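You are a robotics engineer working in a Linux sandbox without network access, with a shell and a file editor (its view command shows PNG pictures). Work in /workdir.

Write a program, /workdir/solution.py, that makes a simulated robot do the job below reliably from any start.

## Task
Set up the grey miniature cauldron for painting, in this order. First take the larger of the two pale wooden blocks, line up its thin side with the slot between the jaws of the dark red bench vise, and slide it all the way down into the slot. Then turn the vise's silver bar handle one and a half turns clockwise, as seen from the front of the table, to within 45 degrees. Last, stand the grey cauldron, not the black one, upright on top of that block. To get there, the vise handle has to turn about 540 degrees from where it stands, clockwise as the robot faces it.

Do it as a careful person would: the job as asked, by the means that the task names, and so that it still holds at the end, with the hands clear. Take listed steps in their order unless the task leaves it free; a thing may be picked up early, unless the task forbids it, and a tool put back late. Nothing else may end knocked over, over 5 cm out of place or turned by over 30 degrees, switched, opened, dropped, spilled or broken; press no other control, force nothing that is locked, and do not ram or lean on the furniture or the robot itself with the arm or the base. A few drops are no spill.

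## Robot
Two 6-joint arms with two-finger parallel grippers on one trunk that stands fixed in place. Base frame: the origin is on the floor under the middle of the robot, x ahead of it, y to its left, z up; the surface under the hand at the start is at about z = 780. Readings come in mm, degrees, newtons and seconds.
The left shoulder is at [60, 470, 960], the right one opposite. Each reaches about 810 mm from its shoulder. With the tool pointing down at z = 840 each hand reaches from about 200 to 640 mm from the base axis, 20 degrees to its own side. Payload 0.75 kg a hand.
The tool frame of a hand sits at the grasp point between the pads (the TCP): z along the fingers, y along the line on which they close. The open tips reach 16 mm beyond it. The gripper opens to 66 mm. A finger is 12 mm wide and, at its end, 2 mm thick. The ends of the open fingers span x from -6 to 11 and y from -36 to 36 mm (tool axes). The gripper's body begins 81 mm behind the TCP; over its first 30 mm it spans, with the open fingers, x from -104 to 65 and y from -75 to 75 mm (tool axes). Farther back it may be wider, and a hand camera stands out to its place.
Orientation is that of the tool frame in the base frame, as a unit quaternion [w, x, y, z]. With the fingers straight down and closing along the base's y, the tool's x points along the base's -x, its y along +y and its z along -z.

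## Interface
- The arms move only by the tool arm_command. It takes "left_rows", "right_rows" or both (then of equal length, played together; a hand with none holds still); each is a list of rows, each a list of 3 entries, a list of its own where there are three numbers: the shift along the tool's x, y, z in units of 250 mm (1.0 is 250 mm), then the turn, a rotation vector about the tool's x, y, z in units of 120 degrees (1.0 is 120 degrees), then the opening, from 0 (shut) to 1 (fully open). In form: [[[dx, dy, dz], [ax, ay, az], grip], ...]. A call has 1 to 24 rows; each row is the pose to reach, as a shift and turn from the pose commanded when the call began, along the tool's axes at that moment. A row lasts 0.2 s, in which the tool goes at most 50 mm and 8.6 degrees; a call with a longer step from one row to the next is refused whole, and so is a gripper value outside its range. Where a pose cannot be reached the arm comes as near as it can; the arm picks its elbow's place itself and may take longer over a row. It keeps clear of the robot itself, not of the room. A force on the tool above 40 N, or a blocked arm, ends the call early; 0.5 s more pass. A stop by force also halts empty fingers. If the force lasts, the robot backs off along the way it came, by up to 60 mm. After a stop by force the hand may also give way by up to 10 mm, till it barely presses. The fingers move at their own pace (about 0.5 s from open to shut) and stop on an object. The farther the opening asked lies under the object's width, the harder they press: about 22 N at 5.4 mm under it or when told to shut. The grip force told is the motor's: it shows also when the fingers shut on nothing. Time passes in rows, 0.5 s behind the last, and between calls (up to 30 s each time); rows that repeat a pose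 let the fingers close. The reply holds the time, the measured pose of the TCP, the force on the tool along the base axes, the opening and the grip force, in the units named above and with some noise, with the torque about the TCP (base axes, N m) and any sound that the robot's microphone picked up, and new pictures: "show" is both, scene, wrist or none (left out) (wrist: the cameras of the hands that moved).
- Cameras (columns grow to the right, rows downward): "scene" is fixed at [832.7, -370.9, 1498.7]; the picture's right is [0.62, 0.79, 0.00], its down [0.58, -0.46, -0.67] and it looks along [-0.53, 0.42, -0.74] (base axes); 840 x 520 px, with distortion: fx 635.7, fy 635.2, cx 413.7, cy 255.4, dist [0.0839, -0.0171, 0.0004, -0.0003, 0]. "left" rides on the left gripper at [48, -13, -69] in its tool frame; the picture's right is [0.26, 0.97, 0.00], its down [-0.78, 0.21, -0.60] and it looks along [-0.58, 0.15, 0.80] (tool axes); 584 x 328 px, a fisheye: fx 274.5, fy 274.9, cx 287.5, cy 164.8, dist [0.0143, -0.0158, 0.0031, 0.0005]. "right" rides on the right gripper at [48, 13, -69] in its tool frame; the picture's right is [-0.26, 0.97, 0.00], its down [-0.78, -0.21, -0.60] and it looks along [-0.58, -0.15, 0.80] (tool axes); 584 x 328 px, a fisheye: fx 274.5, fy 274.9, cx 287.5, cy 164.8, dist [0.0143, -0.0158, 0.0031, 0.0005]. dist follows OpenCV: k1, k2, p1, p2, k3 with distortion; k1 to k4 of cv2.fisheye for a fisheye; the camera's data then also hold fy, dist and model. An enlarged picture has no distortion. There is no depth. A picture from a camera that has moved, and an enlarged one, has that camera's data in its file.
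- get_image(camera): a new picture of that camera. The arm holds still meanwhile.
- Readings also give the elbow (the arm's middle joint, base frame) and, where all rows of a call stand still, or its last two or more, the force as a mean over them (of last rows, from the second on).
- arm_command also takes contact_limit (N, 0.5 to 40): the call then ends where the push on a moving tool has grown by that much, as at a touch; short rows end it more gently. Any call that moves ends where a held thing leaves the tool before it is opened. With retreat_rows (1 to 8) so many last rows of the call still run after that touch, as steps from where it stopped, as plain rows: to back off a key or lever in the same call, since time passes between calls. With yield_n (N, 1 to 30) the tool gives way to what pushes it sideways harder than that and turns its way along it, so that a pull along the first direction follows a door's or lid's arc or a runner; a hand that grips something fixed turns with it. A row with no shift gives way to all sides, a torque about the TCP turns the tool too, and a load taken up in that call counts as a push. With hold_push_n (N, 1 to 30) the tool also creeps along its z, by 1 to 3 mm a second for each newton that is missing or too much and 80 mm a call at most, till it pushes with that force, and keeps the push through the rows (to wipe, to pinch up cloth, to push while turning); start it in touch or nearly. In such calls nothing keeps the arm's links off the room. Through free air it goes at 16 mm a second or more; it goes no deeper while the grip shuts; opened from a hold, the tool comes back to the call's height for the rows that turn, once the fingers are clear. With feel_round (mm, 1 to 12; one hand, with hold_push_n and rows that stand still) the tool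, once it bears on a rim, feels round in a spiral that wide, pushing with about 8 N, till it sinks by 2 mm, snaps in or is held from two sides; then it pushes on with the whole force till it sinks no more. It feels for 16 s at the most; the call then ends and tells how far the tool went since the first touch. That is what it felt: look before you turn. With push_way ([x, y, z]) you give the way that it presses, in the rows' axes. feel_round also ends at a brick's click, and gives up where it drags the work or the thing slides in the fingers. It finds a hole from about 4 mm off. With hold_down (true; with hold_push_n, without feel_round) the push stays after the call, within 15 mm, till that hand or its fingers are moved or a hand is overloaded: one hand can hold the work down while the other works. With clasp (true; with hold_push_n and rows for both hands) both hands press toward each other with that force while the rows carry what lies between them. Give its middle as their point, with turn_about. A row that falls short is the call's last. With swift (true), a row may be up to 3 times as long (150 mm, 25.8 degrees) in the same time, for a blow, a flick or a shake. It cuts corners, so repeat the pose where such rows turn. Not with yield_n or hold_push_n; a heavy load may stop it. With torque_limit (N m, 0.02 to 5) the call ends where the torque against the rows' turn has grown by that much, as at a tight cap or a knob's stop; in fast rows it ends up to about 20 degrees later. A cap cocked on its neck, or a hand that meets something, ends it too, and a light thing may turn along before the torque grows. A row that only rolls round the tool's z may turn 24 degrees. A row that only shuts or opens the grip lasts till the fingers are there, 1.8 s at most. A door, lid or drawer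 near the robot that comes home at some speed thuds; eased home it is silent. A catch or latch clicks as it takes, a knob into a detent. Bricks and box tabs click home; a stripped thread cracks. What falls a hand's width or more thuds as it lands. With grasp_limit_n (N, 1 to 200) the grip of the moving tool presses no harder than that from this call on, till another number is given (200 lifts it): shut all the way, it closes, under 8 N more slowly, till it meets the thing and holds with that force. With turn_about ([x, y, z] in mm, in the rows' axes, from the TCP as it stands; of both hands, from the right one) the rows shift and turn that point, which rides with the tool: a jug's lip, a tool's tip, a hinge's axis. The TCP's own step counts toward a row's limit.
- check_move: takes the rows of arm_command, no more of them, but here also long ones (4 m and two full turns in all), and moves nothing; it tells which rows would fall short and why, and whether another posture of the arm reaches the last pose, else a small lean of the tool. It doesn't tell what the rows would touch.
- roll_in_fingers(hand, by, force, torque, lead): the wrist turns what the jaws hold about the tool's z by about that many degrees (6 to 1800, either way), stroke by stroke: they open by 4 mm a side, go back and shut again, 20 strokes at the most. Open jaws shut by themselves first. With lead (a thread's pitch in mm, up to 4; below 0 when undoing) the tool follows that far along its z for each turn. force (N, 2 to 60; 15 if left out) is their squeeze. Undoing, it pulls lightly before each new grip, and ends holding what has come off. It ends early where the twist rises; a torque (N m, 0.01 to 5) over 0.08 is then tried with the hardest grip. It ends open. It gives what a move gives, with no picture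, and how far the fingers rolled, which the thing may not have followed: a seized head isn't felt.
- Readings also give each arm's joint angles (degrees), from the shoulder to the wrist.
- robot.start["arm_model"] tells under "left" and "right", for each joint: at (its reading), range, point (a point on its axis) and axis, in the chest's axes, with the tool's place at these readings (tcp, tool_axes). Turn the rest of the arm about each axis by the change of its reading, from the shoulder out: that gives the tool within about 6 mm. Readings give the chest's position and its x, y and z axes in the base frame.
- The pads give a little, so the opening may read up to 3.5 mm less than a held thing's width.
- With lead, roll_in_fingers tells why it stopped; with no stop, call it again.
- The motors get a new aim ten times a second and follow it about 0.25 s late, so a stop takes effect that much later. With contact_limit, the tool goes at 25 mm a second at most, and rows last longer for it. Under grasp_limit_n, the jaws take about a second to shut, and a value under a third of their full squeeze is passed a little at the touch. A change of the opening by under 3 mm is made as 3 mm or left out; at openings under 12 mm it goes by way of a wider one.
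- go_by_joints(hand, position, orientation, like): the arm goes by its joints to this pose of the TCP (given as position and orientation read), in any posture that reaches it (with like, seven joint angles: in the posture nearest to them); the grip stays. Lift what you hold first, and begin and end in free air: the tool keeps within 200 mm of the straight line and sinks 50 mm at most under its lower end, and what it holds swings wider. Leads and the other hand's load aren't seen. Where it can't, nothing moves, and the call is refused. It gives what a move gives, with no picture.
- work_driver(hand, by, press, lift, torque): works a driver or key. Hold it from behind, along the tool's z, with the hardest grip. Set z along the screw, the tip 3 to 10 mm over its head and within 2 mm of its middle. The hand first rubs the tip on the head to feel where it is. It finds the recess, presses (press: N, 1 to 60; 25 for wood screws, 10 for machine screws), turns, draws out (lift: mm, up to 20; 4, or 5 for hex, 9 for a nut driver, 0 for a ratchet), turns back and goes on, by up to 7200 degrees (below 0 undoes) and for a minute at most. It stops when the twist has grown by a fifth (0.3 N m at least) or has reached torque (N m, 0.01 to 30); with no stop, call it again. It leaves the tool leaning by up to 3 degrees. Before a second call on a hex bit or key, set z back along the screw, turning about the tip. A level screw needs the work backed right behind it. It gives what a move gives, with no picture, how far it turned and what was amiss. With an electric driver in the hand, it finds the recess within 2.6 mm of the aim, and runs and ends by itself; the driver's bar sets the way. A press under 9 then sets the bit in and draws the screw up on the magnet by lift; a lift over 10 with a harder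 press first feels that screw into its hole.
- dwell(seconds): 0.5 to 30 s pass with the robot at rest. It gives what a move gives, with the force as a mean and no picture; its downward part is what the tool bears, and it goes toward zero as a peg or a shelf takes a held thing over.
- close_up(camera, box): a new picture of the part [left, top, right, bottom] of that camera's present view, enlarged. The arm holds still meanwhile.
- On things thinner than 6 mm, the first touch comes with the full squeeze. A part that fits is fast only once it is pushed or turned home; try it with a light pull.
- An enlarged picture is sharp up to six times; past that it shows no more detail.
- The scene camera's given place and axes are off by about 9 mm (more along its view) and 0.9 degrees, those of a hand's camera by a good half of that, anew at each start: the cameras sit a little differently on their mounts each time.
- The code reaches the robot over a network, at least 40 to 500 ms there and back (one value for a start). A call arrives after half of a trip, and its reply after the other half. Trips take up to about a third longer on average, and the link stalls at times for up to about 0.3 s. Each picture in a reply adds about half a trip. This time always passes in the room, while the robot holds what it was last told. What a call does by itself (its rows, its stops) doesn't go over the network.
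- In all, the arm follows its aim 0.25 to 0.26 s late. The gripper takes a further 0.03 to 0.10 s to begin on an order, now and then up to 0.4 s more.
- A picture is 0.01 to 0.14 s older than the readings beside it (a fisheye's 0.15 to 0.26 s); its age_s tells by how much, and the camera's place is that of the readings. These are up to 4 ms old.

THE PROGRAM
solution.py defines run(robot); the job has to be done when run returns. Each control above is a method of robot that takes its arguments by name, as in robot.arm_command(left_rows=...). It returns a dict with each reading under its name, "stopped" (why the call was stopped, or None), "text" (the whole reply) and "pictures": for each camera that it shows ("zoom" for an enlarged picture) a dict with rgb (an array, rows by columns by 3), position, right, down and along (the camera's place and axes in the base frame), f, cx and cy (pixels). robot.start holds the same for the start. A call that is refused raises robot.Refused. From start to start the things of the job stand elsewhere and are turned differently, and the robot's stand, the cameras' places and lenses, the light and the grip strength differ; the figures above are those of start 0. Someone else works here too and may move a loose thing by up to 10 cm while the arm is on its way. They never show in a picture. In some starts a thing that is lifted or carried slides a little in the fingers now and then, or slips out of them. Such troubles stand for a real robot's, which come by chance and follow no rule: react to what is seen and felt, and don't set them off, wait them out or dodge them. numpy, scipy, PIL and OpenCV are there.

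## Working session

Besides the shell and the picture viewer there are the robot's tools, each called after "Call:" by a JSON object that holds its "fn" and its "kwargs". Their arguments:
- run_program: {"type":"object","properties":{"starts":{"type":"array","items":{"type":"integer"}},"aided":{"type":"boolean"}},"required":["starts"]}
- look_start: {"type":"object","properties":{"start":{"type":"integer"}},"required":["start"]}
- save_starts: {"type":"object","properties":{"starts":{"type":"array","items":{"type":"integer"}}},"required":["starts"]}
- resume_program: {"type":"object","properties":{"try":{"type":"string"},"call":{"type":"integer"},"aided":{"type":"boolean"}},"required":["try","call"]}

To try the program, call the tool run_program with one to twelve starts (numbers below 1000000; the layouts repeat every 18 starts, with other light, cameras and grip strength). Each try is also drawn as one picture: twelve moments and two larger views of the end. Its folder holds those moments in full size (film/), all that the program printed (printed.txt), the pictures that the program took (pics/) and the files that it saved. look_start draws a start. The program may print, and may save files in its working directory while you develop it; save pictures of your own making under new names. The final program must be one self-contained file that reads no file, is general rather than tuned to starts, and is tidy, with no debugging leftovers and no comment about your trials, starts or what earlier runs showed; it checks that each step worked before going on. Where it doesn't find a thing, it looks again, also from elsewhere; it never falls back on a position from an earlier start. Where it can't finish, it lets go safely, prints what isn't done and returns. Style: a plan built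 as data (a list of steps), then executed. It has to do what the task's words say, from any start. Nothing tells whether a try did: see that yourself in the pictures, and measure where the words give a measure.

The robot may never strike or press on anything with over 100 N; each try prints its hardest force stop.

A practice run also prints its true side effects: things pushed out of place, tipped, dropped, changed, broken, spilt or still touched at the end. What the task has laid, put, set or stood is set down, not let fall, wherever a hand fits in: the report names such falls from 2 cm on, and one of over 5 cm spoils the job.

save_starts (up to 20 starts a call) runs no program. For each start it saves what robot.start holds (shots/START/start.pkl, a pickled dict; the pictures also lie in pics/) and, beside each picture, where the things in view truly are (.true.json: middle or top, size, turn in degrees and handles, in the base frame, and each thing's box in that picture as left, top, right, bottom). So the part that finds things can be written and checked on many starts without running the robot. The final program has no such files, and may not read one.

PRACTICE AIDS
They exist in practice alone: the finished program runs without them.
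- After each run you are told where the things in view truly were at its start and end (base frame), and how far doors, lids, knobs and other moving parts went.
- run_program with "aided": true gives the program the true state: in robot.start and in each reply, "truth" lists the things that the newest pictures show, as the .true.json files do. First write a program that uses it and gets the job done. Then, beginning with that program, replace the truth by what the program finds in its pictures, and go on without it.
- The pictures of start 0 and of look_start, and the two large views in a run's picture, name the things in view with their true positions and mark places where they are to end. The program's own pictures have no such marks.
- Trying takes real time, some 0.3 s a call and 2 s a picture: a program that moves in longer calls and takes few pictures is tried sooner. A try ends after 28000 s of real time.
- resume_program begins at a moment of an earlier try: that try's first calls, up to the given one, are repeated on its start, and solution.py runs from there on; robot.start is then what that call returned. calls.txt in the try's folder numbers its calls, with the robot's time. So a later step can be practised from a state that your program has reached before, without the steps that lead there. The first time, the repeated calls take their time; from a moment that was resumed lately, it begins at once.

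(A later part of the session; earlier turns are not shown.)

View /workdir/pics/a.png

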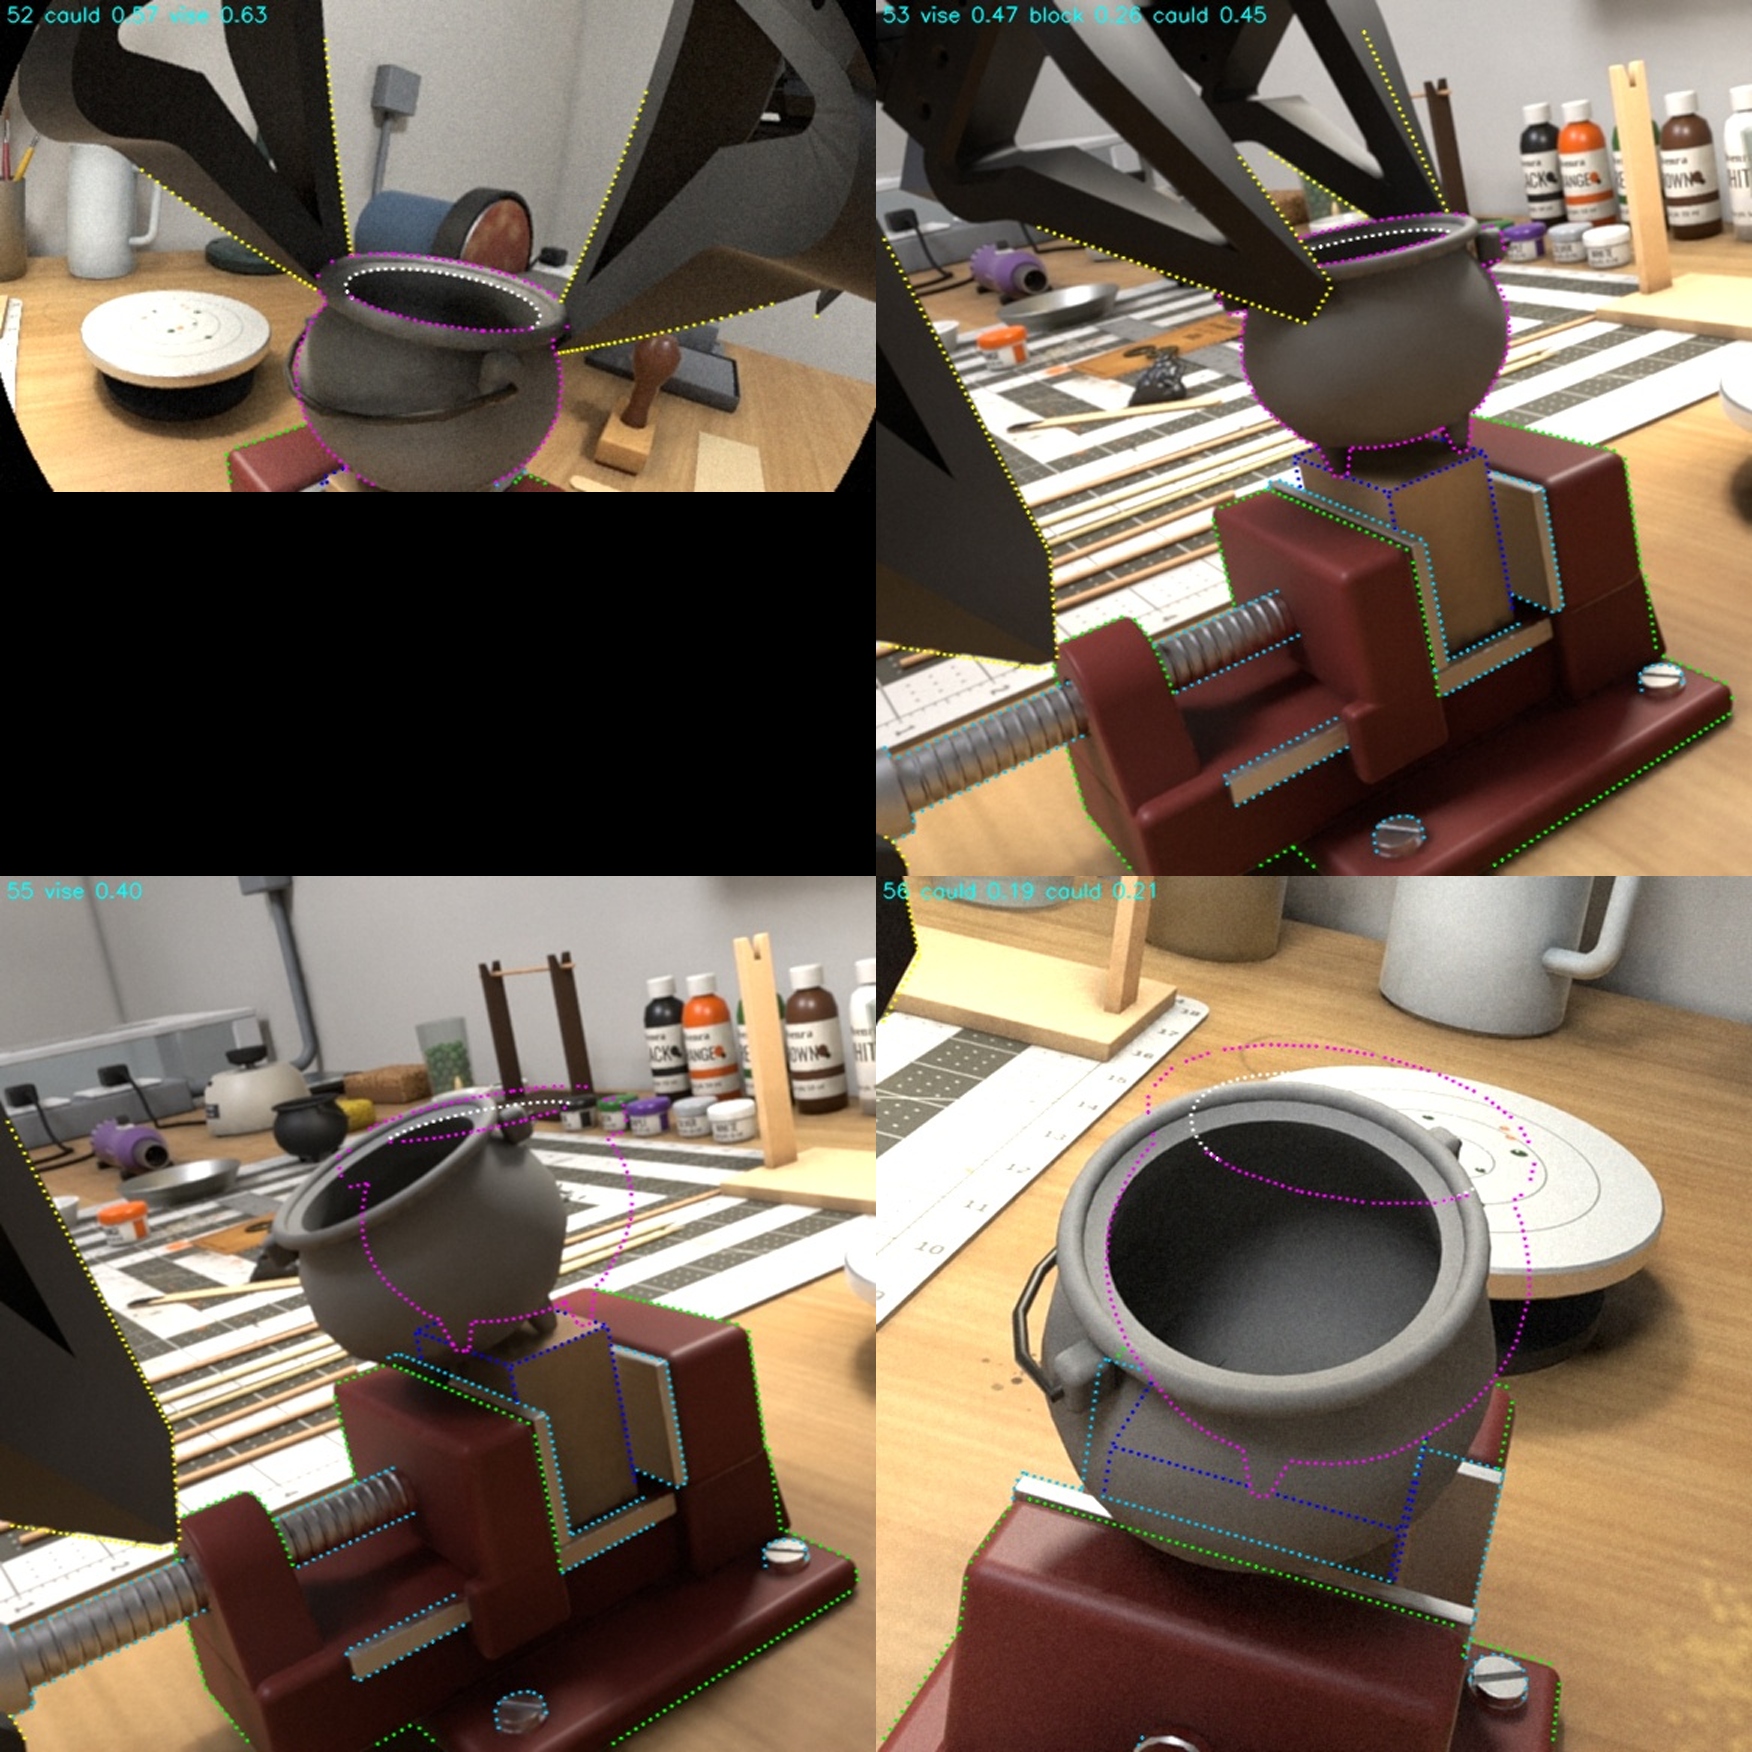

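```bash
cd /workdir; cat src/60_loads.py; cat src/10_shapes.py
```

```text
# ---------------------------------------------------------------- how the things lie, are held and are set down

def with_tip_at(place, lean, heading=0.0, tip=FINGERTIP):
    return aimed(place, lean, heading) @ pose(-np.asarray(tip))


def resting(parts, tilt, yaw):
    """A shape lying on the plane z = 0, tilted about its y and then turned about the vertical."""
    T = pose(turn=Z * yaw) @ pose(turn=Y * tilt)
    return raised(T, -min(part.points[:, 2].min() - part.rounding for part in moved(parts, T)))


class Load(NamedTuple):
    stances: list   # its usual poses on a level face
    tumbles: list   # its poses after a fall
    grasps: list    # tool poses in its frame, the best first
    steep: list     # more of them, to get it out of a tight place
    gaps: tuple     # the least and the most opening of a good hold
    parked: list    # its poses when it is put aside
    goals: list     # its poses in the frame of its seat
    heights: tuple  # over the goal, where it is looked at on the way down
    slack: tuple    # how far it may be off the goal along x and y


def block_grasps(tip, leans):
    return [S @ with_tip_at(tip, lean) for lean in leans for S in BLOCK_TURNS]


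def neck_grasps(leans):
    return [with_tip_at(Z * RIM_HEIGHT, lean, heading + half, (2.7, 0, 8.5))
            for lean in leans for heading in range(40, 141, 20) for half in (0, 180)]


BLOCK_TURNS = [pose(turn=X * a) @ pose(turn=Z * b) for a in (0, 90, 180, 270) for b in (0, 180)]
OFF_MIDDLE = 3.3  # where the cauldron has all three feet on the block's narrow top
LOADS = {
    'block': Load(
        stances=[resting(BLOCK, tilt, yaw) for tilt, span in ((0, 180), (90, 90)) for yaw in range(0, span, 15)],
        tumbles=[resting(BLOCK, tilt, yaw) for tilt in (25, 65) for yaw in range(0, 360, 20)],
        grasps=block_grasps((5, 0, 10), (45, 50, 40, 55, 60)),
        steep=block_grasps((4, 0, 2), (15, 75, 0, 90, 30, 60)),
        gaps=(35, 43),
        parked=[resting(BLOCK, tilt, 0) @ S for tilt in (0, 90) for S in BLOCK_TURNS],
        goals=[raised(S, BLOCK_HALF[2]) for S in BLOCK_TURNS],
        heights=(52, 39, 24, 5),
        slack=(4, 8)),
    'cauldron': Load(
        stances=[resting(POT, 0, 0)],
        tumbles=[resting(POT, tilt, yaw) for tilt in (20, 38, 65, 98) for yaw in range(0, 360, 24)],
        grasps=neck_grasps((45, 35, 25, 60, 75)),
        steep=neck_grasps((15, 0)),
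        gaps=(43, 58),
        parked=[resting(POT, 0, yaw) for yaw in range(0, 360, 45)],
        goals=[pose((-(-1) ** k * OFF_MIDDLE, 0, POT_HALF), Z * 60 * k) for k in range(6)],
        heights=(26, 13),
        slack=(1.2, 6))}

# Rows of the bar's angle, clockwise from upright, and of the y and z, from the hub, of the fingers that push it.
STROKE = np.array([(-80, 49, 22), (-48, 36, 24), (-30, 28, 29), (0, 10, 31), (30, -6, 30), (60, -18, 22),
                   (90, -25, 9), (120, -26, -6), (145, -24, -18)], float)
TURN, TURN_SLACK = 540.0, 16.0
BAR_STANDS = [aimed((-170, 0, 80), 42), aimed((-180, 0, 120), 30), aimed((-205, 0, 105), 42)]


def pushing(angle, way):
    """The shut fingers, in the frame of the jaw, that have pushed the bar to this angle; way -1 mirrors it."""
    y, z = (np.interp(angle, STROKE[:, 0], column) for column in STROKE.T[1:])
    return with_tip_at(HUB + (0, way * y, z), 36, 0, FINGERTIP - 9 * Z)
# ---------------------------------------------------------------- shapes of the things

BALL = unit(np.array([d for d in grid(*[(-1, 0, 1)] * 3) if d.any()]))


class Part:
    """A convex body of one material: the hull of `points`, grown by `rounding`."""

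    def __init__(self, points, material, rounding=0.0, creases=(), rough=False):
        self.points = np.asarray(points, float)
        self.material, self.rounding, self.creases, self.rough = material, rounding, creases, rough
        grown = (self.points[:, None] + rounding * BALL).reshape(-1, 3) if rounding else self.points
        self.planes = np.unique(ConvexHull(grown).equations.round(4), axis=0)
        self.middle = self.points.mean(0)
        self.radius = np.linalg.norm(self.points - self.middle, axis=1).max() + rounding

    def moved(self, T):
        part = copy.copy(self)
        part.points, part.middle, part.planes = apply(T, self.points), apply(T, self.middle), self.planes @ inv(T)
        return part

    def distance(self, points):
        return (points @ self.planes[:, :3].T + self.planes[:, 3]).max(-1)

    def entry(self, rays):
        """How far from the origin each ray enters the body; infinite where it misses."""
        found = np.full(len(rays), np.inf)
        near = self.middle @ self.middle - (rays @ self.middle) ** 2 < self.radius ** 2
        slope = rays[near] @ self.planes[:, :3].T
        at = -self.planes[:, 3] / np.where(np.abs(slope) < 1e-9, 1e-9, slope)
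        first = np.where(slope < 0, at, -np.inf).max(1)
        last = np.where(slope >= 0, at, np.inf).min(1)
        found[near] = np.where((first < last) & (first > 0), first, np.inf)
        return found

    def edges(self, spacing):
        """Outline and creases as seen from the origin: rows of point, tangent, outward normal, is-a-crease."""
        ahead = unit(self.middle)
        side = unit(np.cross(ahead, np.eye(3)[np.argmin(np.abs(ahead))]))
        depth = self.points @ ahead
        if self.rough or depth.min() < 1:
            return np.zeros((0, 10))
        flat = self.points @ np.column_stack([side, np.cross(ahead, side)]) / depth[:, None]
        ring = cv2.convexHull((flat * 1000).astype(np.float32), returnPoints=False).ravel()
        pairs = list(zip(ring, np.roll(ring, -1)))
        known = {frozenset(pair) for pair in pairs}
        pairs = np.array(pairs + [pair for pair in self.creases if frozenset(pair) not in known])
        a, b = self.points[pairs[:, 0]], self.points[pairs[:, 1]]
        ends = np.cumsum(np.linalg.norm(unit(a) - unit(b), axis=1))
        at = np.arange(spacing / 2, ends[-1], spacing)
        k = np.searchsorted(ends, at)
        share = 1 - (ends[k] - at) / np.diff(ends, prepend=0)[k]
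        normal = unit(np.cross(b, a))[k]
        points = a[k] + (b - a)[k] * share[:, None] + self.rounding * normal
        return np.column_stack([points, unit(b - a)[k], normal, k >= len(ring)])


def moved(parts, T):
    return [part.moved(T) for part in parts]


def box(x, y, z, material, rounding=0.0, **more):
    return Part(grid(*[(min(s) + rounding, max(s) - rounding) for s in (x, y, z)]), material, rounding, **more)


def lathe(profile, material, axis=2, middle=(0, 0, 0), rounding=0.0, sides=12):
    """A round body from pairs of radius and height along the given axis."""
    a = np.linspace(0, 2 * np.pi, sides, endpoint=False)
    rings = [np.column_stack([r * np.cos(a), r * np.sin(a), np.full(sides, h)]) for r, h in profile]
    return Part(np.roll(np.vstack(rings), axis + 1, axis=1) + middle, material, rounding)


@functools.lru_cache(maxsize=None)
def gripper(gap):
    """The two fingers at this opening, the gripper's body and the wrist, in the tool frame."""
    wedge = np.array([(-1.8, -.1, 15.6), (8.2, -.1, 15.6), (-1.8, 1.2, 15.6), (8.2, 1.2, 15.6),
                      (-20.4, 5, -37.7), (18, 4.5, -37.7), (-18, 20, -37.7), (19.6, 22.6, -37.7)])
    knuckle = np.vstack([grid((-28, 31), (6, 31), (-60, -48)), grid((-19, 19), (4, 22), (-35,))])
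    fingers = [Part((points + (0, gap / 2, 0)) * (1, side, 1), 'black', rough=points is knuckle)
               for side in (-1, 1) for points in (wedge, knuckle)]
    return fingers + [box((-104, 65), (-75, 75), (-111, -81), 'black', rough=True),
                      box((-45, 45), (-45, 45), (-240, -111), 'black', rough=True)]


FINGERTIP = np.array([3.2, 0, 15.6])

# The vise's frame lies on the table under the middle of the slot; x points from the handle to the fixed jaw.
SLOT_FLOOR, JAW_TOP = 30.0, 61.6
HUB = np.array([-123.0, 0, 44.0])
JAW_TRAVEL = 3.0 / 360
ARCH = [(11.9 * math.cos(a), 44 + 11.9 * math.sin(a)) for a in np.radians(np.linspace(20, 160, 9))]
VISE = [box((-45.7, 48.5), (-49.6, 49.6), (0, 7.6), 'red', 1.9),
        box((13.3, 44.1), (-31.5, 31.5), (4, 33), 'red', 2),
        box((18.7, 43.2), (-31, 31), (28, 61), 'red', 1.2),
        box((16.1, 18.7), (-31.8, 31.8), (33.7, JAW_TOP), 'steel'),
        box((-75.7, 20), (-23.7, 23.7), (8, SLOT_FLOOR), 'red', 2),
        Part([(x, y, z) for x in (-74.8, -62.1) for y, z in ARCH + [(-17.6, 29), (17.6, 29)]], 'red', 1),
        *[box((-58.8, 15), (side * 23.2, side * 25.8), (24.6, 30), 'steel') for side in (-1, 1)],
        *[lathe([(4.7, 7), (4.7, 11.3)], 'steel', 2, at) for at in grid((-34.1, 36.8), (-39, 39), (0,))]]
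JAW = [box((-34.3, -18.7), (-31.3, 31.3), (30, 60.8), 'red', 1.5),
       box((-39.1, -19.2), (-32.1, 32.1), (20, 34), 'red', 2),
       box((-18.7, -16.1), (-31.8, 31.8), (33.7, JAW_TOP), 'steel'),
       lathe([(5.2, -114), (5.2, -28)], 'steel', 0, HUB * (0, 0, 1)),
       lathe([(7.9, -130.9), (7.9, -113.2)], 'steel', 0, HUB * (0, 0, 1), sides=16)]
HANDLE = [lathe([(3, -30.5), (3, 30.5)], 'steel', 1),
          *[lathe([(5.1, side * 30.3), (5.1, side * 37.7)], 'black', 1) for side in (-1, 1)]]

# The block's thin side is along its x. The cauldron's lugs are along its y and one foot is on its x.
BLOCK_HALF = np.array([12.5, 20, 20])
BLOCK = [box(*zip(-BLOCK_HALF, BLOCK_HALF), 'wood',
             creases=[(i, i | bit) for i in range(8) for bit in (1, 2, 4) if not i & bit])]
POT_HALF, FOOT_RADIUS, RIM_HEIGHT = 24.0, 15.3, 22.4
UNDERSIDE = -14 * Z
RIM = np.array([apply(pose(turn=Z * a), (24.8, 0, RIM_HEIGHT)) for a in range(0, 361, 20)])
POT_MARKS = [*[box((-3.2, 3.2), (side * 23, side * 30.4), (14.1, 21), 'grey', 1.2) for side in (-1, 1)],
             *[lathe([(1.4, -POT_HALF), (4.2, -15)], 'grey', 2, apply(pose(turn=Z * a), X * FOOT_RADIUS))
               for a in (0, 120, 240)]]
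POT = [lathe([(13.2, -18), (20.6, -15), (22.9, -12), (25.9, -8), (27.8, -4), (28.8, 0), (29, 4), (28.2, 8),
              (26.6, 12), (24, 16)], 'grey', sides=32),
       lathe([(22.6, 14), (23.5, 21.2)], 'grey', sides=24),
       lathe([(20.2, 21.2), (20.2, 21.4)], 'hollow', sides=32),
       *[Part(ends, 'grey', 1.5) for ends in zip(RIM, RIM[1:])], *POT_MARKS]
SHAPES = {'vise': VISE, 'jaw': JAW, 'handle': HANDLE, 'block': BLOCK, 'cauldron': POT}
```

```bash
cd /workdir; cat src/50_moves.py; cat src/30_arm.py
```

```text
# ---------------------------------------------------------------- looking and moving

EMPTY_GAP = 22.0
LOOSE_HEIGHT = 50.0


class Trouble(Exception):
    """A step can't be finished."""


def apart(A, B):
    """How far two poses of the hand are apart sideways, a degree of turn counting as a millimetre."""
    return np.linalg.norm(A[:2, 3] - B[:2, 3]) + np.linalg.norm(change(A, B)[3:])


def skin(parts):
    """Points spread over the surfaces of these parts."""
    return np.vstack([part.points if len(part.points) > 12 else
                      np.vstack([np.linspace(a, b, 7) for a, b in itertools.combinations(part.points, 2)])
                      for part in parts])


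def nearest(points, parts, limit):
    for part in parts:
        near = points[np.linalg.norm(points - part.middle, axis=1) < part.radius + max(limit, 0)]
        if len(near):
            limit = min(limit, part.distance(near).min())
    return limit


class Cell:
    """The robot at its table: pictures that update the belief, and moves that rely on it."""

    def __init__(self, robot):
        self.robot = robot
        self.hands = {side: Hand(robot, side) for side in ('left', 'right')}
        self.lenses = {side: View(robot.start['pictures'][side], side, hand.read) for side, hand in self.hands.items()}
        self.balances = {side: 1.0 for side in self.hands}
        self.world, self.last_seen = World(self.hands), {}

    def picture(self, hand, around=None, size=0.0):
        """A view from a hand's camera; with `around`, an enlargement of `size` mm round that point."""
        lens = self.lenses[hand.side]
        if around is None:
            picture = self.robot.get_image(camera=hand.side)['pictures'][hand.side]
        else:
            point = apply(inv(self.world.camera(lens, self.world.state)), around)
            limits = np.array(lens.rgb.shape[1::-1])
            half = min(lens.focal * size / np.linalg.norm(point), limits.min() - 2) / 2
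            middle = np.clip(lens.pixels(point), half + 1, limits - half - 1)
            reply = self.robot.close_up(camera=hand.side, box=[int(v) for v in np.r_[middle - half, middle + half]])
            picture = reply['pictures']['zoom']
        hand.crept(picture['position'] - (hand.read @ lens.mount)[:3, 3])
        self.world.drift()
        return View(picture, hand.side, hand.read, self.balances[hand.side])

    def sees(self, view, name):
        """Measure a thing in a view. True if it is about where it was expected."""
        return self.world.measure(view, name) >= GOOD_MATCH[name]

    def look(self, hand, *names):
        """Measure these things in a new picture. True if the last one is about where it was expected."""
        view = self.picture(hand)
        return [self.sees(view, name) for name in names][-1]

    def clearance(self, hand, poses, gap=None, without=(), over=itertools.repeat(0)):
        """The least distance from the hand and what it holds to the known things and to heights `over` the table."""
        world = self.world
        held = [name for name in world.held_by(hand.side) if name not in without]
        own = gripper(hand.gap if gap is None else gap) + world.parts(held, world.pose(hand.side))
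        things = world.parts([n for n in [*self.hands, *world.places] if n not in (hand.side, *held, *without)])
        points, corners = skin(own), np.vstack([part.points for part in things])
        table = world.pose('vise')[2, 3] if 'vise' in world.places else TABLE
        least = 30.0
        for T, height in zip(poses, over):
            placed = apply(T, points)
            least = nearest(placed, things, min(least, placed[:, 2].min() - table - height))
            least = nearest(apply(inv(T), corners), own, least)
        return least

    def postures(self, hand, stops, step):
        """True joint angles on straight lines through the stops, or by the joints where a line won't do."""
        chain = hand.chain
        path = [hand.joints + self.world.state[self.world.slots[hand.side]]]
        for stop in stops:
            begin = chain.tool(path[-1])
            by = change(begin, stop)
            count = int(max(np.linalg.norm(by[:3]) / step, np.linalg.norm(by[3:]) / 6)) + 1
            leg = [path[-1]]
            for k in range(count):
                joints = chain.solve(blend(begin, stop, (k + 1) / count), leg[-1])
                if not chain.allows(joints) or joints[4] < 6 or np.abs(joints - leg[-1]).max() > 18:
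                    end = chain.posture(stop)
                    if end is None:
                        return None
                    leg = list(np.linspace(leg[0], end, max(count, int(np.abs(end - leg[0]).max() / 6)) + 2))
                    break
                leg.append(joints)
            path += leg[1:]
        return path[1:]

    def move(self, hand, stops, step=8.0, free=True):
        """Go through the stops at `step` mm a row. Returns False if the arm can't or was stopped."""
        path = self.postures(hand, stops, step)
        done = path is not None and hand.follow(np.array(path) - self.world.state[self.world.slots[hand.side]], free)
        if self.has_dropped(hand):
            raise Trouble('the load has slipped out of the fingers')
        return done

    def has_dropped(self, hand):
        lost = self.world.held_by(hand.side) if hand.gap < EMPTY_GAP else []
        for name in lost:
            self.forget(name)
        return bool(lost)

    def knows(self, name):
        return name in self.world.places

    def forget(self, name):
        """Give up the belief of where a thing is; the search for it will begin there."""
        if self.knows(name):
            self.last_seen[name] = self.world.within(name, 'vise')[:2, 3]
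            del self.world.places[name]

    def is_at(self, hand, goal, within):
        off = change(self.world.pose(hand.side), goal)
        return np.linalg.norm(off[:3]) <= within and np.linalg.norm(off[3:]) <= max(1.5, within / 3)

    def settle(self, hand, goal, within):
        for _ in range(2):
            if not self.is_at(hand, goal, within):
                self.move(hand, [goal])

    def route(self, hand, goal):
        """Stops that lead to the goal clear of everything known and, between its ends, over any loose thing."""
        here = self.world.pose(hand.side)
        wanted = min(14, self.clearance(hand, [here]) - 1.5, self.clearance(hand, [goal]) - 1.5)
        low = min(here[2, 3], goal[2, 3])
        best = -np.inf, None
        for height in [None] + [low + extra for extra in (20, 35, 50, 70, 100, 140, 190)]:
            stops = [goal] if height is None else [raised(T, max(0, height - T[2, 3])) for T in (here, goal)] + [goal]
            path = self.postures(hand, stops, 12)
            if path is not None:
                poses = [hand.chain.tool(joints) for joints in path]
                over = [min(LOOSE_HEIGHT, apart(T, here), apart(T, goal)) for T in poses]
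                room = self.clearance(hand, poses, over=over)
                if room >= wanted:
                    return stops
                best = max(best, (room, stops), key=lambda option: option[0])
        if best[0] < min(2, wanted):
            raise Trouble('there is no clear way for the arm')
        return best[1]

    def travel(self, hand, goal, within=3.0):
        if self.is_at(hand, goal, within) and abs(hand.opening - hand.asked) < .01:
            return
        for _ in range(3):
            if self.move(hand, self.route(hand, goal), 25):
                return self.settle(hand, goal, within)
            self.back_off(hand)
        raise Trouble('the arm keeps being stopped on its way')

    def back_off(self, hand, by=45.0):
        """Draw the hand back along its fingers, or lift it if that leaves more room."""
        here = self.world.pose(hand.side)
        ways = [here @ pose(-by * Z), raised(here, by)]
        ways = [T for T in ways if self.postures(hand, [T], 12) is not None]
        if ways:
            room = [min(5, self.clearance(hand, [blend(here, T, .3), T])) for T in ways]
            self.move(hand, [ways[np.argmax(room)]], 10, free=False)

    def cost(self, hand, poses, gap, without=()):
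        """How awkward or tight these poses are; infinite if one is out of reach or the first is blocked."""
        postures = [hand.chain.posture(T) for T in poses]
        if any(joints is None for joints in postures):
            return np.inf
        room = self.clearance(hand, poses[:1], gap, without)
        return np.inf if room < 0 else max(map(hand.chain.strain, postures)) + (max(0, 8 - room) / 3) ** 2

    def face(self, hand, point, distance):
        """Bring a hand to where its camera has this point just below the fingertips. False if it can't."""
        camera = self.lenses[hand.side].mount[:3, 3]
        sight = camera + distance * unit(np.array([15, 0, 10]) - camera)
        poses = [aimed(point, lean) @ pose(-sight) for lean in (10, 25, 40)]
        costs = [self.cost(hand, [T], Hand.WIDEST) + k / 2 for k, T in enumerate(poses)]
        if np.isfinite(min(costs)):
            hand.opening = 1.0
            self.travel(hand, poses[np.argmin(costs)], 15)
        return np.isfinite(min(costs))
# ---------------------------------------------------------------- the arms

class Chain:
    """Kinematics of one arm, from the robot's own arm model."""

    def __init__(self, start, side):
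        model = start['arm_model'][side]
        chest = frame(start['chest position'], start['chest axes'])
        self.used = [i for i, (low, high) in enumerate(model['range']) if high > low]
        self.rest, self.ranges, points, axes = (np.array(model[k], float)[self.used]
                                                for k in ('at', 'range', 'point', 'axis'))
        self.points, self.axes = apply(chest, points), unit(axes) @ chest[:3, :3].T
        self.tip = chest @ frame(model['tcp'], model['tool_axes'])
        self.hand = 1 if side == 'right' else -1

    def links(self, joints):
        T, links = np.eye(4), []
        for axis, point, angle in zip(self.axes, self.points, joints - self.rest):
            step = pose(turn=axis * angle)
            step[:3, 3] = point - step[:3, :3] @ point
            T = T @ step
            links.append(T)
        return np.array(links)

    def tool(self, joints):
        return self.links(joints)[-1] @ self.tip

    def solve(self, T, joints):
        """The joint angles near `joints` that put the tool at T, or None."""
        weights = np.array([1, 1, 1, 4, 4, 4.0])
        for _ in range(40):
            links = self.links(joints)
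            now = links[-1] @ self.tip
            error = np.r_[T[:3, 3] - now[:3, 3], turn_of(T @ inv(now))] * weights
            if np.abs(error).max() < .02:
                return joints
            axes = np.einsum('kij,kj->ki', links[:, :3, :3], self.axes)
            points = np.einsum('kij,kj->ki', links[:, :3, :3], self.points) + links[:, :3, 3]
            slopes = np.hstack([np.radians(np.cross(axes, now[:3, 3] - points)), axes]) * weights
            step = np.linalg.solve(slopes @ slopes.T + 1e-3 * np.eye(6), slopes @ error)
            joints = joints + step * min(1, 25 / np.abs(step).max())
        return None

    def posture(self, T):
        """The joint angles for T with the elbow up and the wrist bent downward, or None."""
        way = apply(T, (0, 0, -200)) - self.points[1]
        waist = self.hand * math.degrees(math.atan2(way[1], way[0]))
        roll = wrap(waist - self.hand * yaw_of(T @ inv(aimed((0, 0, 0)))))
        joints = self.solve(T, np.array([waist, 25, 85, 0, 60, roll]))
        if joints is None:
            return None
        if joints[4] < 0:
            joints = joints * (1, 1, 1, 1, -1, 1) + (0, 0, 0, 180, 0, 180)
        joints = self.solve(T, wrap(joints))
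        return joints if self.allows(joints) else None

    def allows(self, joints):
        return (joints is not None and joints[2] > 30
                and np.all(joints > self.ranges[:, 0] + 4) and np.all(joints < self.ranges[:, 1] - 4))

    def strain(self, joints):
        """Zero for a comfortable posture; it grows as the elbow or the wrist straightens or a joint nears its end."""
        ends = np.minimum(joints - self.ranges[:, 0], self.ranges[:, 1] - joints).min()
        return sum(max(0, lack) ** 2 for lack in ((62 - joints[2]) / 12, (32 - joints[4]) / 10, (35 - ends) / 20))


class Hand:
    """One arm. Each joint rests short of its aim by a sag and by friction; both are learned and made up for."""
    WIDEST = 66.0
    SAG = (.05, 1.55, .55, 0, .1, 0)
    FRICTION = (.12, 1.35, .15, .15, .2, .1)
    SLACK = np.array([.04, .05, .07, .2, .2, .3])

    def __init__(self, robot, side):
        self.robot, self.side, self.chain = robot, side, Chain(robot.start, side)
        self.outward, self.way = -self.chain.hand, np.ones(6)
        self.opening = self.asked = 1.0
        self.trail = np.column_stack([self.SAG, self.FRICTION])
        self.doubt = np.array([np.diag([.3, .1]) ** 2] * 6)
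        self.note(robot.start)
        self.aim, self.seen_at = self.read, self.joints

    def note(self, reply):
        w, x, y, z = reply[self.side + '_orientation']
        self.read = frame(reply[self.side + '_position'], Rotation.from_quat([x, y, z, w]).as_matrix().T)
        told = np.array(reply[self.side + '_joint angles'], float)[self.chain.used]
        solved = self.chain.solve(self.read, told)
        self.joints = told if solved is None or np.abs(solved - told).max() > 3 else solved
        self.gap = reply[self.side + '_finger_gap']

    def crept(self, shift):
        """Take note that the arm has come to rest a little off its last reading."""
        joints = self.chain.solve(pose(shift) @ self.read, self.joints)
        if joints is not None:
            self.read, self.joints = pose(shift) @ self.read, joints

    def jump(self, joints):
        """Go to a posture through free air by the robot's own joint move, which also makes the aim known."""
        T = self.chain.tool(joints)
        like = np.zeros(7)
        like[self.chain.used] = joints
        self.way = np.where(joints < self.joints, -1.0, 1.0)
        reply = self.robot.go_by_joints(hand=self.side, position=T[:3, 3].tolist(), like=like.tolist(),
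                                        orientation=np.roll(Rotation.from_matrix(T[:3, :3]).as_quat(), 1).tolist())
        self.note(self.robot.dwell(seconds=.6))
        self.aim = self.read if reply['stopped'] else T
        return not reply['stopped']

    def follow(self, postures, free=True):
        """Run through joint postures, one a row. Returns False if the arm was stopped."""
        aims, last, way = [], self.joints, self.way
        for joints in postures:
            moving = np.abs(joints - last) > self.SLACK
            before, way = way, np.where(moving, np.sign(joints - last), way)
            lead = way * self.trail[:, 1] - self.trail[:, 0]
            if not aims and way[1] != before[1]:
                aims.append(self.chain.tool(last + lead))
            aims.append(self.chain.tool(joints + lead))
            last = np.where(moving, joints, last)
        self.way = way
        done = self.command(aims + aims[-1:])
        if done and free:
            self.learn(self.joints - (postures[-1] + lead))
        return done

    def learn(self, lags):
        for j, lag in enumerate(lags):
            seen = np.array([1, -self.way[j]])
            doubt = self.doubt[j] + np.diag([.12, .02]) ** 2
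            gain = doubt @ seen / (seen @ doubt @ seen + .1 ** 2)
            self.trail[j] += gain * np.clip(lag - seen @ self.trail[j], -1.5, 1.5)
            self.doubt[j] = doubt - np.outer(gain, seen @ doubt)
        self.trail[:, 1] = np.clip(self.trail[:, 1], 0, np.array(self.FRICTION) + .5)

    def command(self, aims):
        """Send the tool through these aims, in rows no longer than the robot takes. False if it was stopped."""
        rows = []
        for A, B in zip([self.aim] + aims, aims):
            by = change(A, B)
            count = int(max(np.linalg.norm(by[:3]) / 48, np.linalg.norm(by[3:]) / 8.2)) + 1
            rows += [blend(A, B, (k + 1) / count) for k in range(count)]
        while rows:
            batch, rows = rows[:24], rows[24:]
            steps = [change(self.aim, T) for T in batch]
            lines = [[(s[:3] / 250).tolist(), (s[3:] / 120).tolist(), self.opening] for s in steps]
            reply = self.robot.arm_command(**{self.side + '_rows': lines})
            self.note(reply)
            self.aim, self.asked = batch[-1], self.opening
            if reply['stopped']:
                self.aim = self.read
                self.doubt[:, 0, 0] += .3 ** 2
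                return False
        return True

    def inch(self, swing=0.0, sink=0.0):
        """Swing the aim about the first joint and let it sink; neither turns the sticky shoulder joint back."""
        waist = pose(self.chain.points[0])
        return self.command([raised(waist @ pose(turn=Z * swing) @ inv(waist) @ self.aim, -sink)] * 2)

    def open_to(self, gap):
        self.opening = float(np.clip(gap / self.WIDEST, 0, 1))
        return self.command([self.aim] * 2)
```

```bash
cd /workdir; ls runs/026_start67 | head -30; ls dev; cat dev/sum.sh; cat runs/026_start67/printed.txt | tail -5; ls runs/026_start67/film
```

```text
calls.txt
debug.txt
film
film.png
log.pkl
pics
printed.txt
solution.py
v001.jpg
v002.jpg
v003.jpg
v004.jpg
v005.jpg
v006.jpg
v007.jpg
v008.jpg
v009.jpg
v010.jpg
v011.jpg
v012.jpg
v013.jpg
v014.jpg
v015.jpg
v016.jpg
v017.jpg
v018.jpg
v019.jpg
v020.jpg
v021.jpg
v022.jpg
E.pkl
FP.pkl
P.pkl
Ts.pkl
a1.py
b1.py
b2.py
b3.py
b4.py
ba.py
base.py
c1.py
cap.py
draw.py
dump.py
e1.py
e2.py
e3.py
e4.py
e5.py
ed.py
fit.py
g1.py
g2.py
g3.py
h1.py
h2.py
hook.py
inj.py
j1.py
k1.py
k2.py
k3.py
k4.py
k5.py
kin.py
lib.py
lib2.py
log.sh
marg.py
models.py
mont.py
p1.py
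p2.py
plot.py
q1.py
r1.py
rp.py
s1.py
s2.py
s3.py
s4.py
s5.py
s6.py
s7.py
s8.py
sh.py
show.py
sum.sh
t1.py
t2.py
t3.py
t4.py
t5.py
t6.py
t7.py
t8.py
t9.py
v1.py
v2.py
v3.py
views.pkl
views2.pkl
vis.py
x1.py
x2.py
#!/bin/bash
for r in "$@"; do echo "#### $r"; grep -E '==|##|!!|>>|INJECT' runs/$r/debug.txt | grep -vE 'read_bar|stroke|== end (find_vise|take|release|lay|inspect|let_go|find True)|== (inspect|release|lay|lower|is_placed)|is_placed False' | sed -e 's/  */ /g; s/\[ /[/g' | cut -c1-${W:-150}; done
Setback: the check after "stand the grey cauldron on the block" has failed.
Done. The handle has turned 531 degrees.
END 395.7 calls 199 cpu 166.0
00_0s.png
01_45s.png
02_69s.png
03_84s.png
04_101s.png
05_125s.png
06_147s.png
07_182s.png
08_224s.png
09_264s.png
10_341s.png
11_396s.png
```

```bash
cd /workdir; cat src/40_world.py; cat src/65_finder.py
```

```text
# ---------------------------------------------------------------- what is known of the hands and the things

TABLE = 780.0
GOOD_MATCH = {'vise': .28, 'handle': .3, 'block': .3, 'cauldron': .26, 'left': .65, 'right': .65}
CELL = 50.0


class World:
    """A Gaussian belief about the errors of the joints and cameras and about the poses of the things."""
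    MISMATCH = np.diag([.3, .3, .3, .25, .25, .25]) ** 2
    PLAY = np.array([.15, .2, .25, .6, .45, .6])

    def __init__(self, hands):
        self.hands, self.places = hands, {}
        names = list(hands) + [side + ' camera' for side in hands] + list(SHAPES)
        self.slots = {name: slice(6 * i, 6 * i + 6) for i, name in enumerate(names)}
        self.state, self.cov = np.zeros(6 * len(names)), np.zeros((6 * len(names),) * 2)
        for side in hands:
            self.loosen(side, (.8, .8, 1, 2.5, 2.5, 3))
            self.loosen(side + ' camera', (3.5, 3.5, 4.5, .35, .35, .35))

    def copy(self):
        twin = copy.copy(self)
        twin.places, twin.state, twin.cov = dict(self.places), self.state.copy(), self.cov.copy()
        return twin

    def loosen(self, name, spread):
        self.cov[self.slots[name], self.slots[name]] += np.diag(spread) ** 2

    def put(self, name, T, parent, spread):
        """Take the thing to be at T in the frame of `parent`, give or take `spread`."""
        slot = self.slots[name]
        self.places[name] = parent, T
        self.state[slot] = self.cov[slot] = self.cov[:, slot] = 0
        self.loosen(name, spread)
        if name == 'vise':
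            self.places.setdefault('jaw', ('vise', np.eye(4)))

    def hand_over(self, name, parent, spread):
        """From now on the thing, where it is, goes with another parent."""
        self.put(name, self.within(name, parent), parent, spread)

    def pose(self, name, state=None):
        state = self.state if state is None else state
        if name == 'base':
            return np.eye(4)
        if name in self.hands:
            return self.hands[name].chain.tool(self.hands[name].joints + state[self.slots[name]])
        parent, T = self.places[name]
        return self.pose(parent, state) @ nudged(T, state[self.slots[name]])

    def within(self, name, other):
        return inv(self.pose(other)) @ self.pose(name)

    def camera(self, view, state):
        return self.pose(view.carrier, state) @ nudged(view.mount, state[self.slots[view.carrier + ' camera']])

    def shape(self, name):
        return gripper(self.hands[name].gap) if name in self.hands else SHAPES[name]

    def held_by(self, side):
        return [name for name, (parent, _) in self.places.items() if parent == side]

    def parts(self, names, origin=np.eye(4)):
        return [part for name in names for part in moved(self.shape(name), inv(origin) @ self.pose(name))]

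    def drift(self):
        """The gears have play, so the joints' errors change a little with each move."""
        for side, hand in self.hands.items():
            travel = np.abs(hand.joints - hand.seen_at)
            self.loosen(side, self.PLAY * np.clip(travel / 8 + travel.max() / 40, .12, 1))
            hand.seen_at = hand.joints

    def others(self, view, *names):
        """The parts of everything else, as the camera of this view has them."""
        return self.parts([n for n in [*self.hands, *self.places] if n not in names], self.camera(view, self.state))

    def exposed(self, view, name):
        """The share of a thing that is in the picture and isn't hidden by something else."""
        points = np.vstack([part.points for part in self.parts([name], self.camera(view, self.state))])
        depth = np.min([part.entry(unit(points)) for part in self.others(view, name)], axis=0)
        return np.mean(view.shows(view.pixels(points)) & (depth > np.linalg.norm(points, axis=1) - 1))

    def measure(self, view, name):
        """Match a thing in a picture and, if it fits, learn from it. Returns the quality of the fit."""
        def seen(state):
            return inv(self.camera(view, state)) @ self.pose(name, state)

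        prior = seen(self.state)
        slopes = np.column_stack([change(prior, seen(self.state + d)) for d in np.eye(len(self.state)) * .01]) / .01
        cov = slopes @ self.cov @ slopes.T + self.MISMATCH
        names = [name, 'jaw'] if name == 'vise' else [name]
        parts = self.parts(names, self.pose(name))
        quality, T, remaining = locate(view, parts, prior, cov, self.others(view, *names))
        if quality >= GOOD_MATCH[name]:
            gain, by = self.cov @ slopes.T @ np.linalg.inv(cov), np.zeros(len(self.state))
            for _ in range(3):
                by = gain @ (change(seen(self.state + by), T) + slopes @ by)
            self.state, self.cov = self.state + by, self.cov - gain @ (cov - remaining) @ gain.T
        return quality

    def solidity(self, view, name):
        """From 0 to 1: whether a thing shows edges nearly all round, and plain faces between them."""
        outline = Outline(view, self.parts([name], self.camera(view, self.state)), np.eye(4), self.others(view, name))
        if len(outline) < FEWEST_EDGES:
            return 0.0
        evidence = outline.crossings(max(1, .8 * view.focal / np.linalg.norm(outline.points[0])))[1].max(1)
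        return sigmoid((np.mean(evidence > .3) - .68) / .05) * outline.plainness()[0]

    def spin(self, view, name, parts, axis, angles, swatch=None):
        """Turn the belief of a thing about one of its axes, to the angle at which these parts of it show best.

        `swatch` is a point of the thing that has the same colour in the picture as those parts.
        """
        T = inv(self.camera(view, self.state)) @ self.pose(name)
        colour = None if swatch is None else sample(view.soft, view.pixels(apply(T, [[swatch]])))[0, 0]
        others = self.others(view, name) + moved([part for part in SHAPES[name] if part not in parts], T)
        scale = view.focal / np.linalg.norm(T[:3, 3])

        def score(angle):
            outline = Outline(view, parts, T @ pose(turn=axis * angle), others, max(2, scale), colour=colour)
            return (outline.crossings(max(2, 1.2 * scale))[1].max(1) - .4).sum() if len(outline) else 0

        parent, rest = self.places[name]
        self.places[name] = parent, rest @ pose(turn=axis * max(angles, key=score))
        turn = np.r_[0, 0, 0, rest[:3, :3] @ axis * 4]
        self.cov[self.slots[name], self.slots[name]] += np.outer(turn, turn)

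    def candidates(self, view, parts, stances, parent, cells, count):
        """The best poses (in the frame of `parent`) of a shape in any of `stances`, in squares around `cells`."""
        ground = inv(self.camera(view, self.state)) @ self.pose(parent)
        span = np.arange(-CELL / 2, CELL / 2, 2.5)
        shifts, found = grid(span, span, (0,)), []
        for cell in cells:
            at = view.pixels(apply(ground, cell + shifts + stances[0][:3, 3] * (0, 0, 1)))[None]
            if (looks_like(parts[0].material, sample(view.soft, at)) * view.shows(at)).max() < .6:
                continue
            for stance in stances:
                outline = Outline(view, parts, ground @ pose(cell) @ stance, most=56)
                if len(outline) >= FEWEST_EDGES:
                    moves = shifts @ ground[:3, :3].T
                    scores = outline.sweep(moves) * (outline.plainness(moves) if parts == BLOCK else 1)
                    found.append((scores.max(), pose(cell + shifts[scores.argmax()]) @ stance))
        best = []
        for _, T in sorted(found, key=lambda f: -f[0]):
            if sum(np.linalg.norm(T[:3, 3] - U[:3, 3]) < 20 for U in best) < 2:
                best.append(T)
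        return best[:count]




# ---------------------------------------------------------------- finding the things

LIKELY_MATCH, SURE_MATCH, FINE_MATCH = .36, .42, .55
SURVEYS = [dict(left=130, right=-130), dict(left=230, right=-30), dict(left=30, right=-230), dict(left=330, right=-330)]
SPOTS = [(-220, -20), (-220, 110), (-220, -150), (-90, 110), (-90, -110), (0, 0), (40, 130), (40, -130), (-220, 250),
         (-220, -280), (-60, 250), (-60, -250)]


class Match(NamedTuple):
    quality: float = 0.0
    world: World = None


def try_out(world, view, name):
    """Match a thing in a trial belief. Flat wood has some of a block's edges too, so a block must look solid."""
    quality = world.measure(view, name)
    return Match(quality * world.solidity(view, name) if name == 'block' else quality, world)


def best_of(*matches):
    return max(matches, key=lambda match: match.quality)


class Finder(Cell):
    """The worker is the hand on the vise's side; the watcher looks at the slot from the other side."""

    def __init__(self, robot):
        super().__init__(robot)
        self.worker = self.watcher = None
        self.homes, self.misses = {}, {name: [] for name in LOADS}

    def search(self, view, name, stances, parent, cells, spread, avoid=()):
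        """The best match of a thing in a view, with the belief that goes with it."""
        best = Match()
        for T in self.world.candidates(view, SHAPES[name] + (JAW if name == 'vise' else []), stances, parent, cells, 6):
            trial = self.world.copy()
            trial.put(name, T, parent, spread)
            if trial.exposed(view, name) > .55 and all(np.linalg.norm(T[:3, 3] - place) > 15 for place in avoid):
                best = best_of(best, try_out(trial, view, name))
        return best

    def calibrate(self, hand):
        """Learn a camera's colour cast from the table, and its true place on the hand from the fingers."""
        self.balances[hand.side] *= white_balance(self.picture(hand), hand.read)
        view, best = self.picture(hand), Match()
        for depth in (0, -9, 9):
            trial = self.world.copy()
            trial.state[trial.slots[hand.side + ' camera']][:3] += view.mount[:3, 2] * depth
            best = best_of(best, Match(round(trial.measure(view, hand.side), 1), trial))
        if best.quality >= GOOD_MATCH[hand.side]:
            self.world = best.world
        return view

    def spot_vise(self, view, cells):
        stances = [pose((0, 0, TABLE + dz), Z * yaw) for yaw in range(-56, 60, 7) for dz in (-15, 15)]
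        return self.search(view, 'vise', stances, 'base', cells, (25, 25, 14, .3, .3, 12))

    def find_vise(self):
        """Survey the table with both hands, and make sure of what looks like the vise from close by."""
        cells = grid(np.arange(450, 801, CELL), np.arange(-400, 401, CELL), (0,))
        for survey in SURVEYS:
            for hand in sorted(self.hands.values(), key=lambda h: h.outward * (h.read[1, 3] - survey[h.side])):
                hand.jump(hand.chain.posture(aimed((350, survey[hand.side], 1000), 5)))
            views = [self.calibrate(hand) for hand in self.hands.values()]
            blank, found = self.world, best_of(*[self.spot_vise(view, cells) for view in views])
            if found.quality < LIKELY_MATCH:
                continue
            self.world, T = found.world, found.world.pose('vise')
            worker, watcher = sorted(self.hands.values(), key=lambda hand: -hand.outward * T[1, 3])
            self.retire(watcher)
            self.face(worker, apply(T, HUB), 260)
            view = self.picture(worker)
            self.world.loosen('vise', (6, 6, 6, 0, 0, 2))
            found, self.world = Match(self.world.measure(view, 'vise'), self.world), blank
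            if found.quality < FINE_MATCH:
                found = best_of(found, self.spot_vise(view, [T[:3, 3] * (1, 1, 0)]))
            if found.quality >= SURE_MATCH:
                self.world, self.worker, self.watcher = found.world, worker, watcher
                return
        raise Trouble('the vise is not to be seen')

    def pick_out(self, view, name, cells, enough, avoid=()):
        """Search a view for a loose thing as it usually stands; short of `enough`, also tumbled or up on the vise."""
        load = LOADS[name]
        found = self.search(view, name, load.stances, 'vise', cells, (12, 12, 1, .5, .5, 10), avoid)
        if found.quality >= enough:
            return found
        perches = [cell + Z * z for cell in cells if np.linalg.norm(cell) < 70 for z in (SLOT_FLOOR, JAW_TOP + 4)]
        fallen = self.search(view, name, load.stances + load.tumbles, 'vise', [*cells, *perches],
                             (12, 12, 5, 10, 10, 10), avoid)
        return fallen if fallen.quality > found.quality + .04 else found

    def find(self, name):
        """Look for a loose thing, first where it was seen last, and make sure of it from close by."""
        self.retire(self.watcher)
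        spots, span = SPOTS, np.arange(-125, 126, CELL)
        rejected = [a for a, b in itertools.combinations(self.misses[name], 2) if np.linalg.norm(a - b) < 20]
        last = self.world.within(name, 'vise')[:2, 3] if self.knows(name) else self.last_seen.get(name)
        if last is not None:
            spots = sorted([last, *SPOTS], key=lambda spot: np.linalg.norm(spot - last))
        for x, y in spots:
            faced = self.face(self.worker, apply(self.world.pose('vise'), (x, y, 20)), 260)
            self.world.places.pop(name, None)
            if faced:
                view = self.picture(self.worker)
                self.sees(view, 'vise')
                found = self.pick_out(view, name, grid(span + x, span + y, (0,)), SURE_MATCH, rejected)
                if found.quality >= LIKELY_MATCH:
                    self.world = found.world
                    rejected.append(self.world.within(name, 'vise')[:3, 3])
                    if self.inspect(name):
                        self.homes.setdefault(name, self.world.within(name, 'vise')[:3, 3] * (1, 1, 0))
                        return True
        self.world.places.pop(name, None)
        self.misses[name].clear()
        return False

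    def inspect(self, name):
        """Check a find in an enlarged picture from close by, and settle how it lies."""
        self.face(self.worker, self.world.pose(name)[:3, 3], 215)
        self.look(self.worker, 'vise')
        view = self.picture(self.worker, self.world.pose(name)[:3, 3], 110)
        trial = self.world.copy()
        trial.loosen(name, (3, 3, 0, 0, 0, 3))
        found = try_out(trial, view, name)
        if found.quality < FINE_MATCH:
            cell = self.world.within(name, 'vise')[:3, 3] * (1, 1, 0)
            del self.world.places[name]
            other = self.pick_out(view, name, [cell], FINE_MATCH)
            found = other if other.quality > found.quality + .04 else found
        self.world = found.world
        if name == 'cauldron' and found.quality >= LIKELY_MATCH:
            self.world.spin(view, name, POT_MARKS, Z, range(0, 360, 4))
            return self.world.measure(view, name) >= SURE_MATCH and self.is_grey(view)
        return found.quality >= LIKELY_MATCH

    def is_grey(self, view):
        """Whether the cauldron's rim is too light, against what lies around it, to be black."""
        T = inv(self.world.camera(view, self.world.state)) @ self.world.pose('cauldron')
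        rim, ground = (np.median(sample(view.rgb, view.pixels(apply(T, ring))[None]))
                       for ring in (RIM, RIM * (1.8, 1.8, 0)))
        return rim > .42 * ground

    def retire(self, hand):
        self.travel(hand, aimed((350, 310 * hand.outward, 1010), 5), 30)

    def watch(self):
        side = self.watcher.outward
        self.travel(self.watcher, self.world.pose('vise') @ aimed((-75, side * 150, 135), 40, -side * 65), 20)

    def side_view(self):
        """The watcher's picture of the slot and of what is in and over it."""
        view = self.picture(self.watcher, apply(self.world.pose('vise'), (-10, 0, 80)), 170)
        self.sees(view, 'vise')
        return view
```

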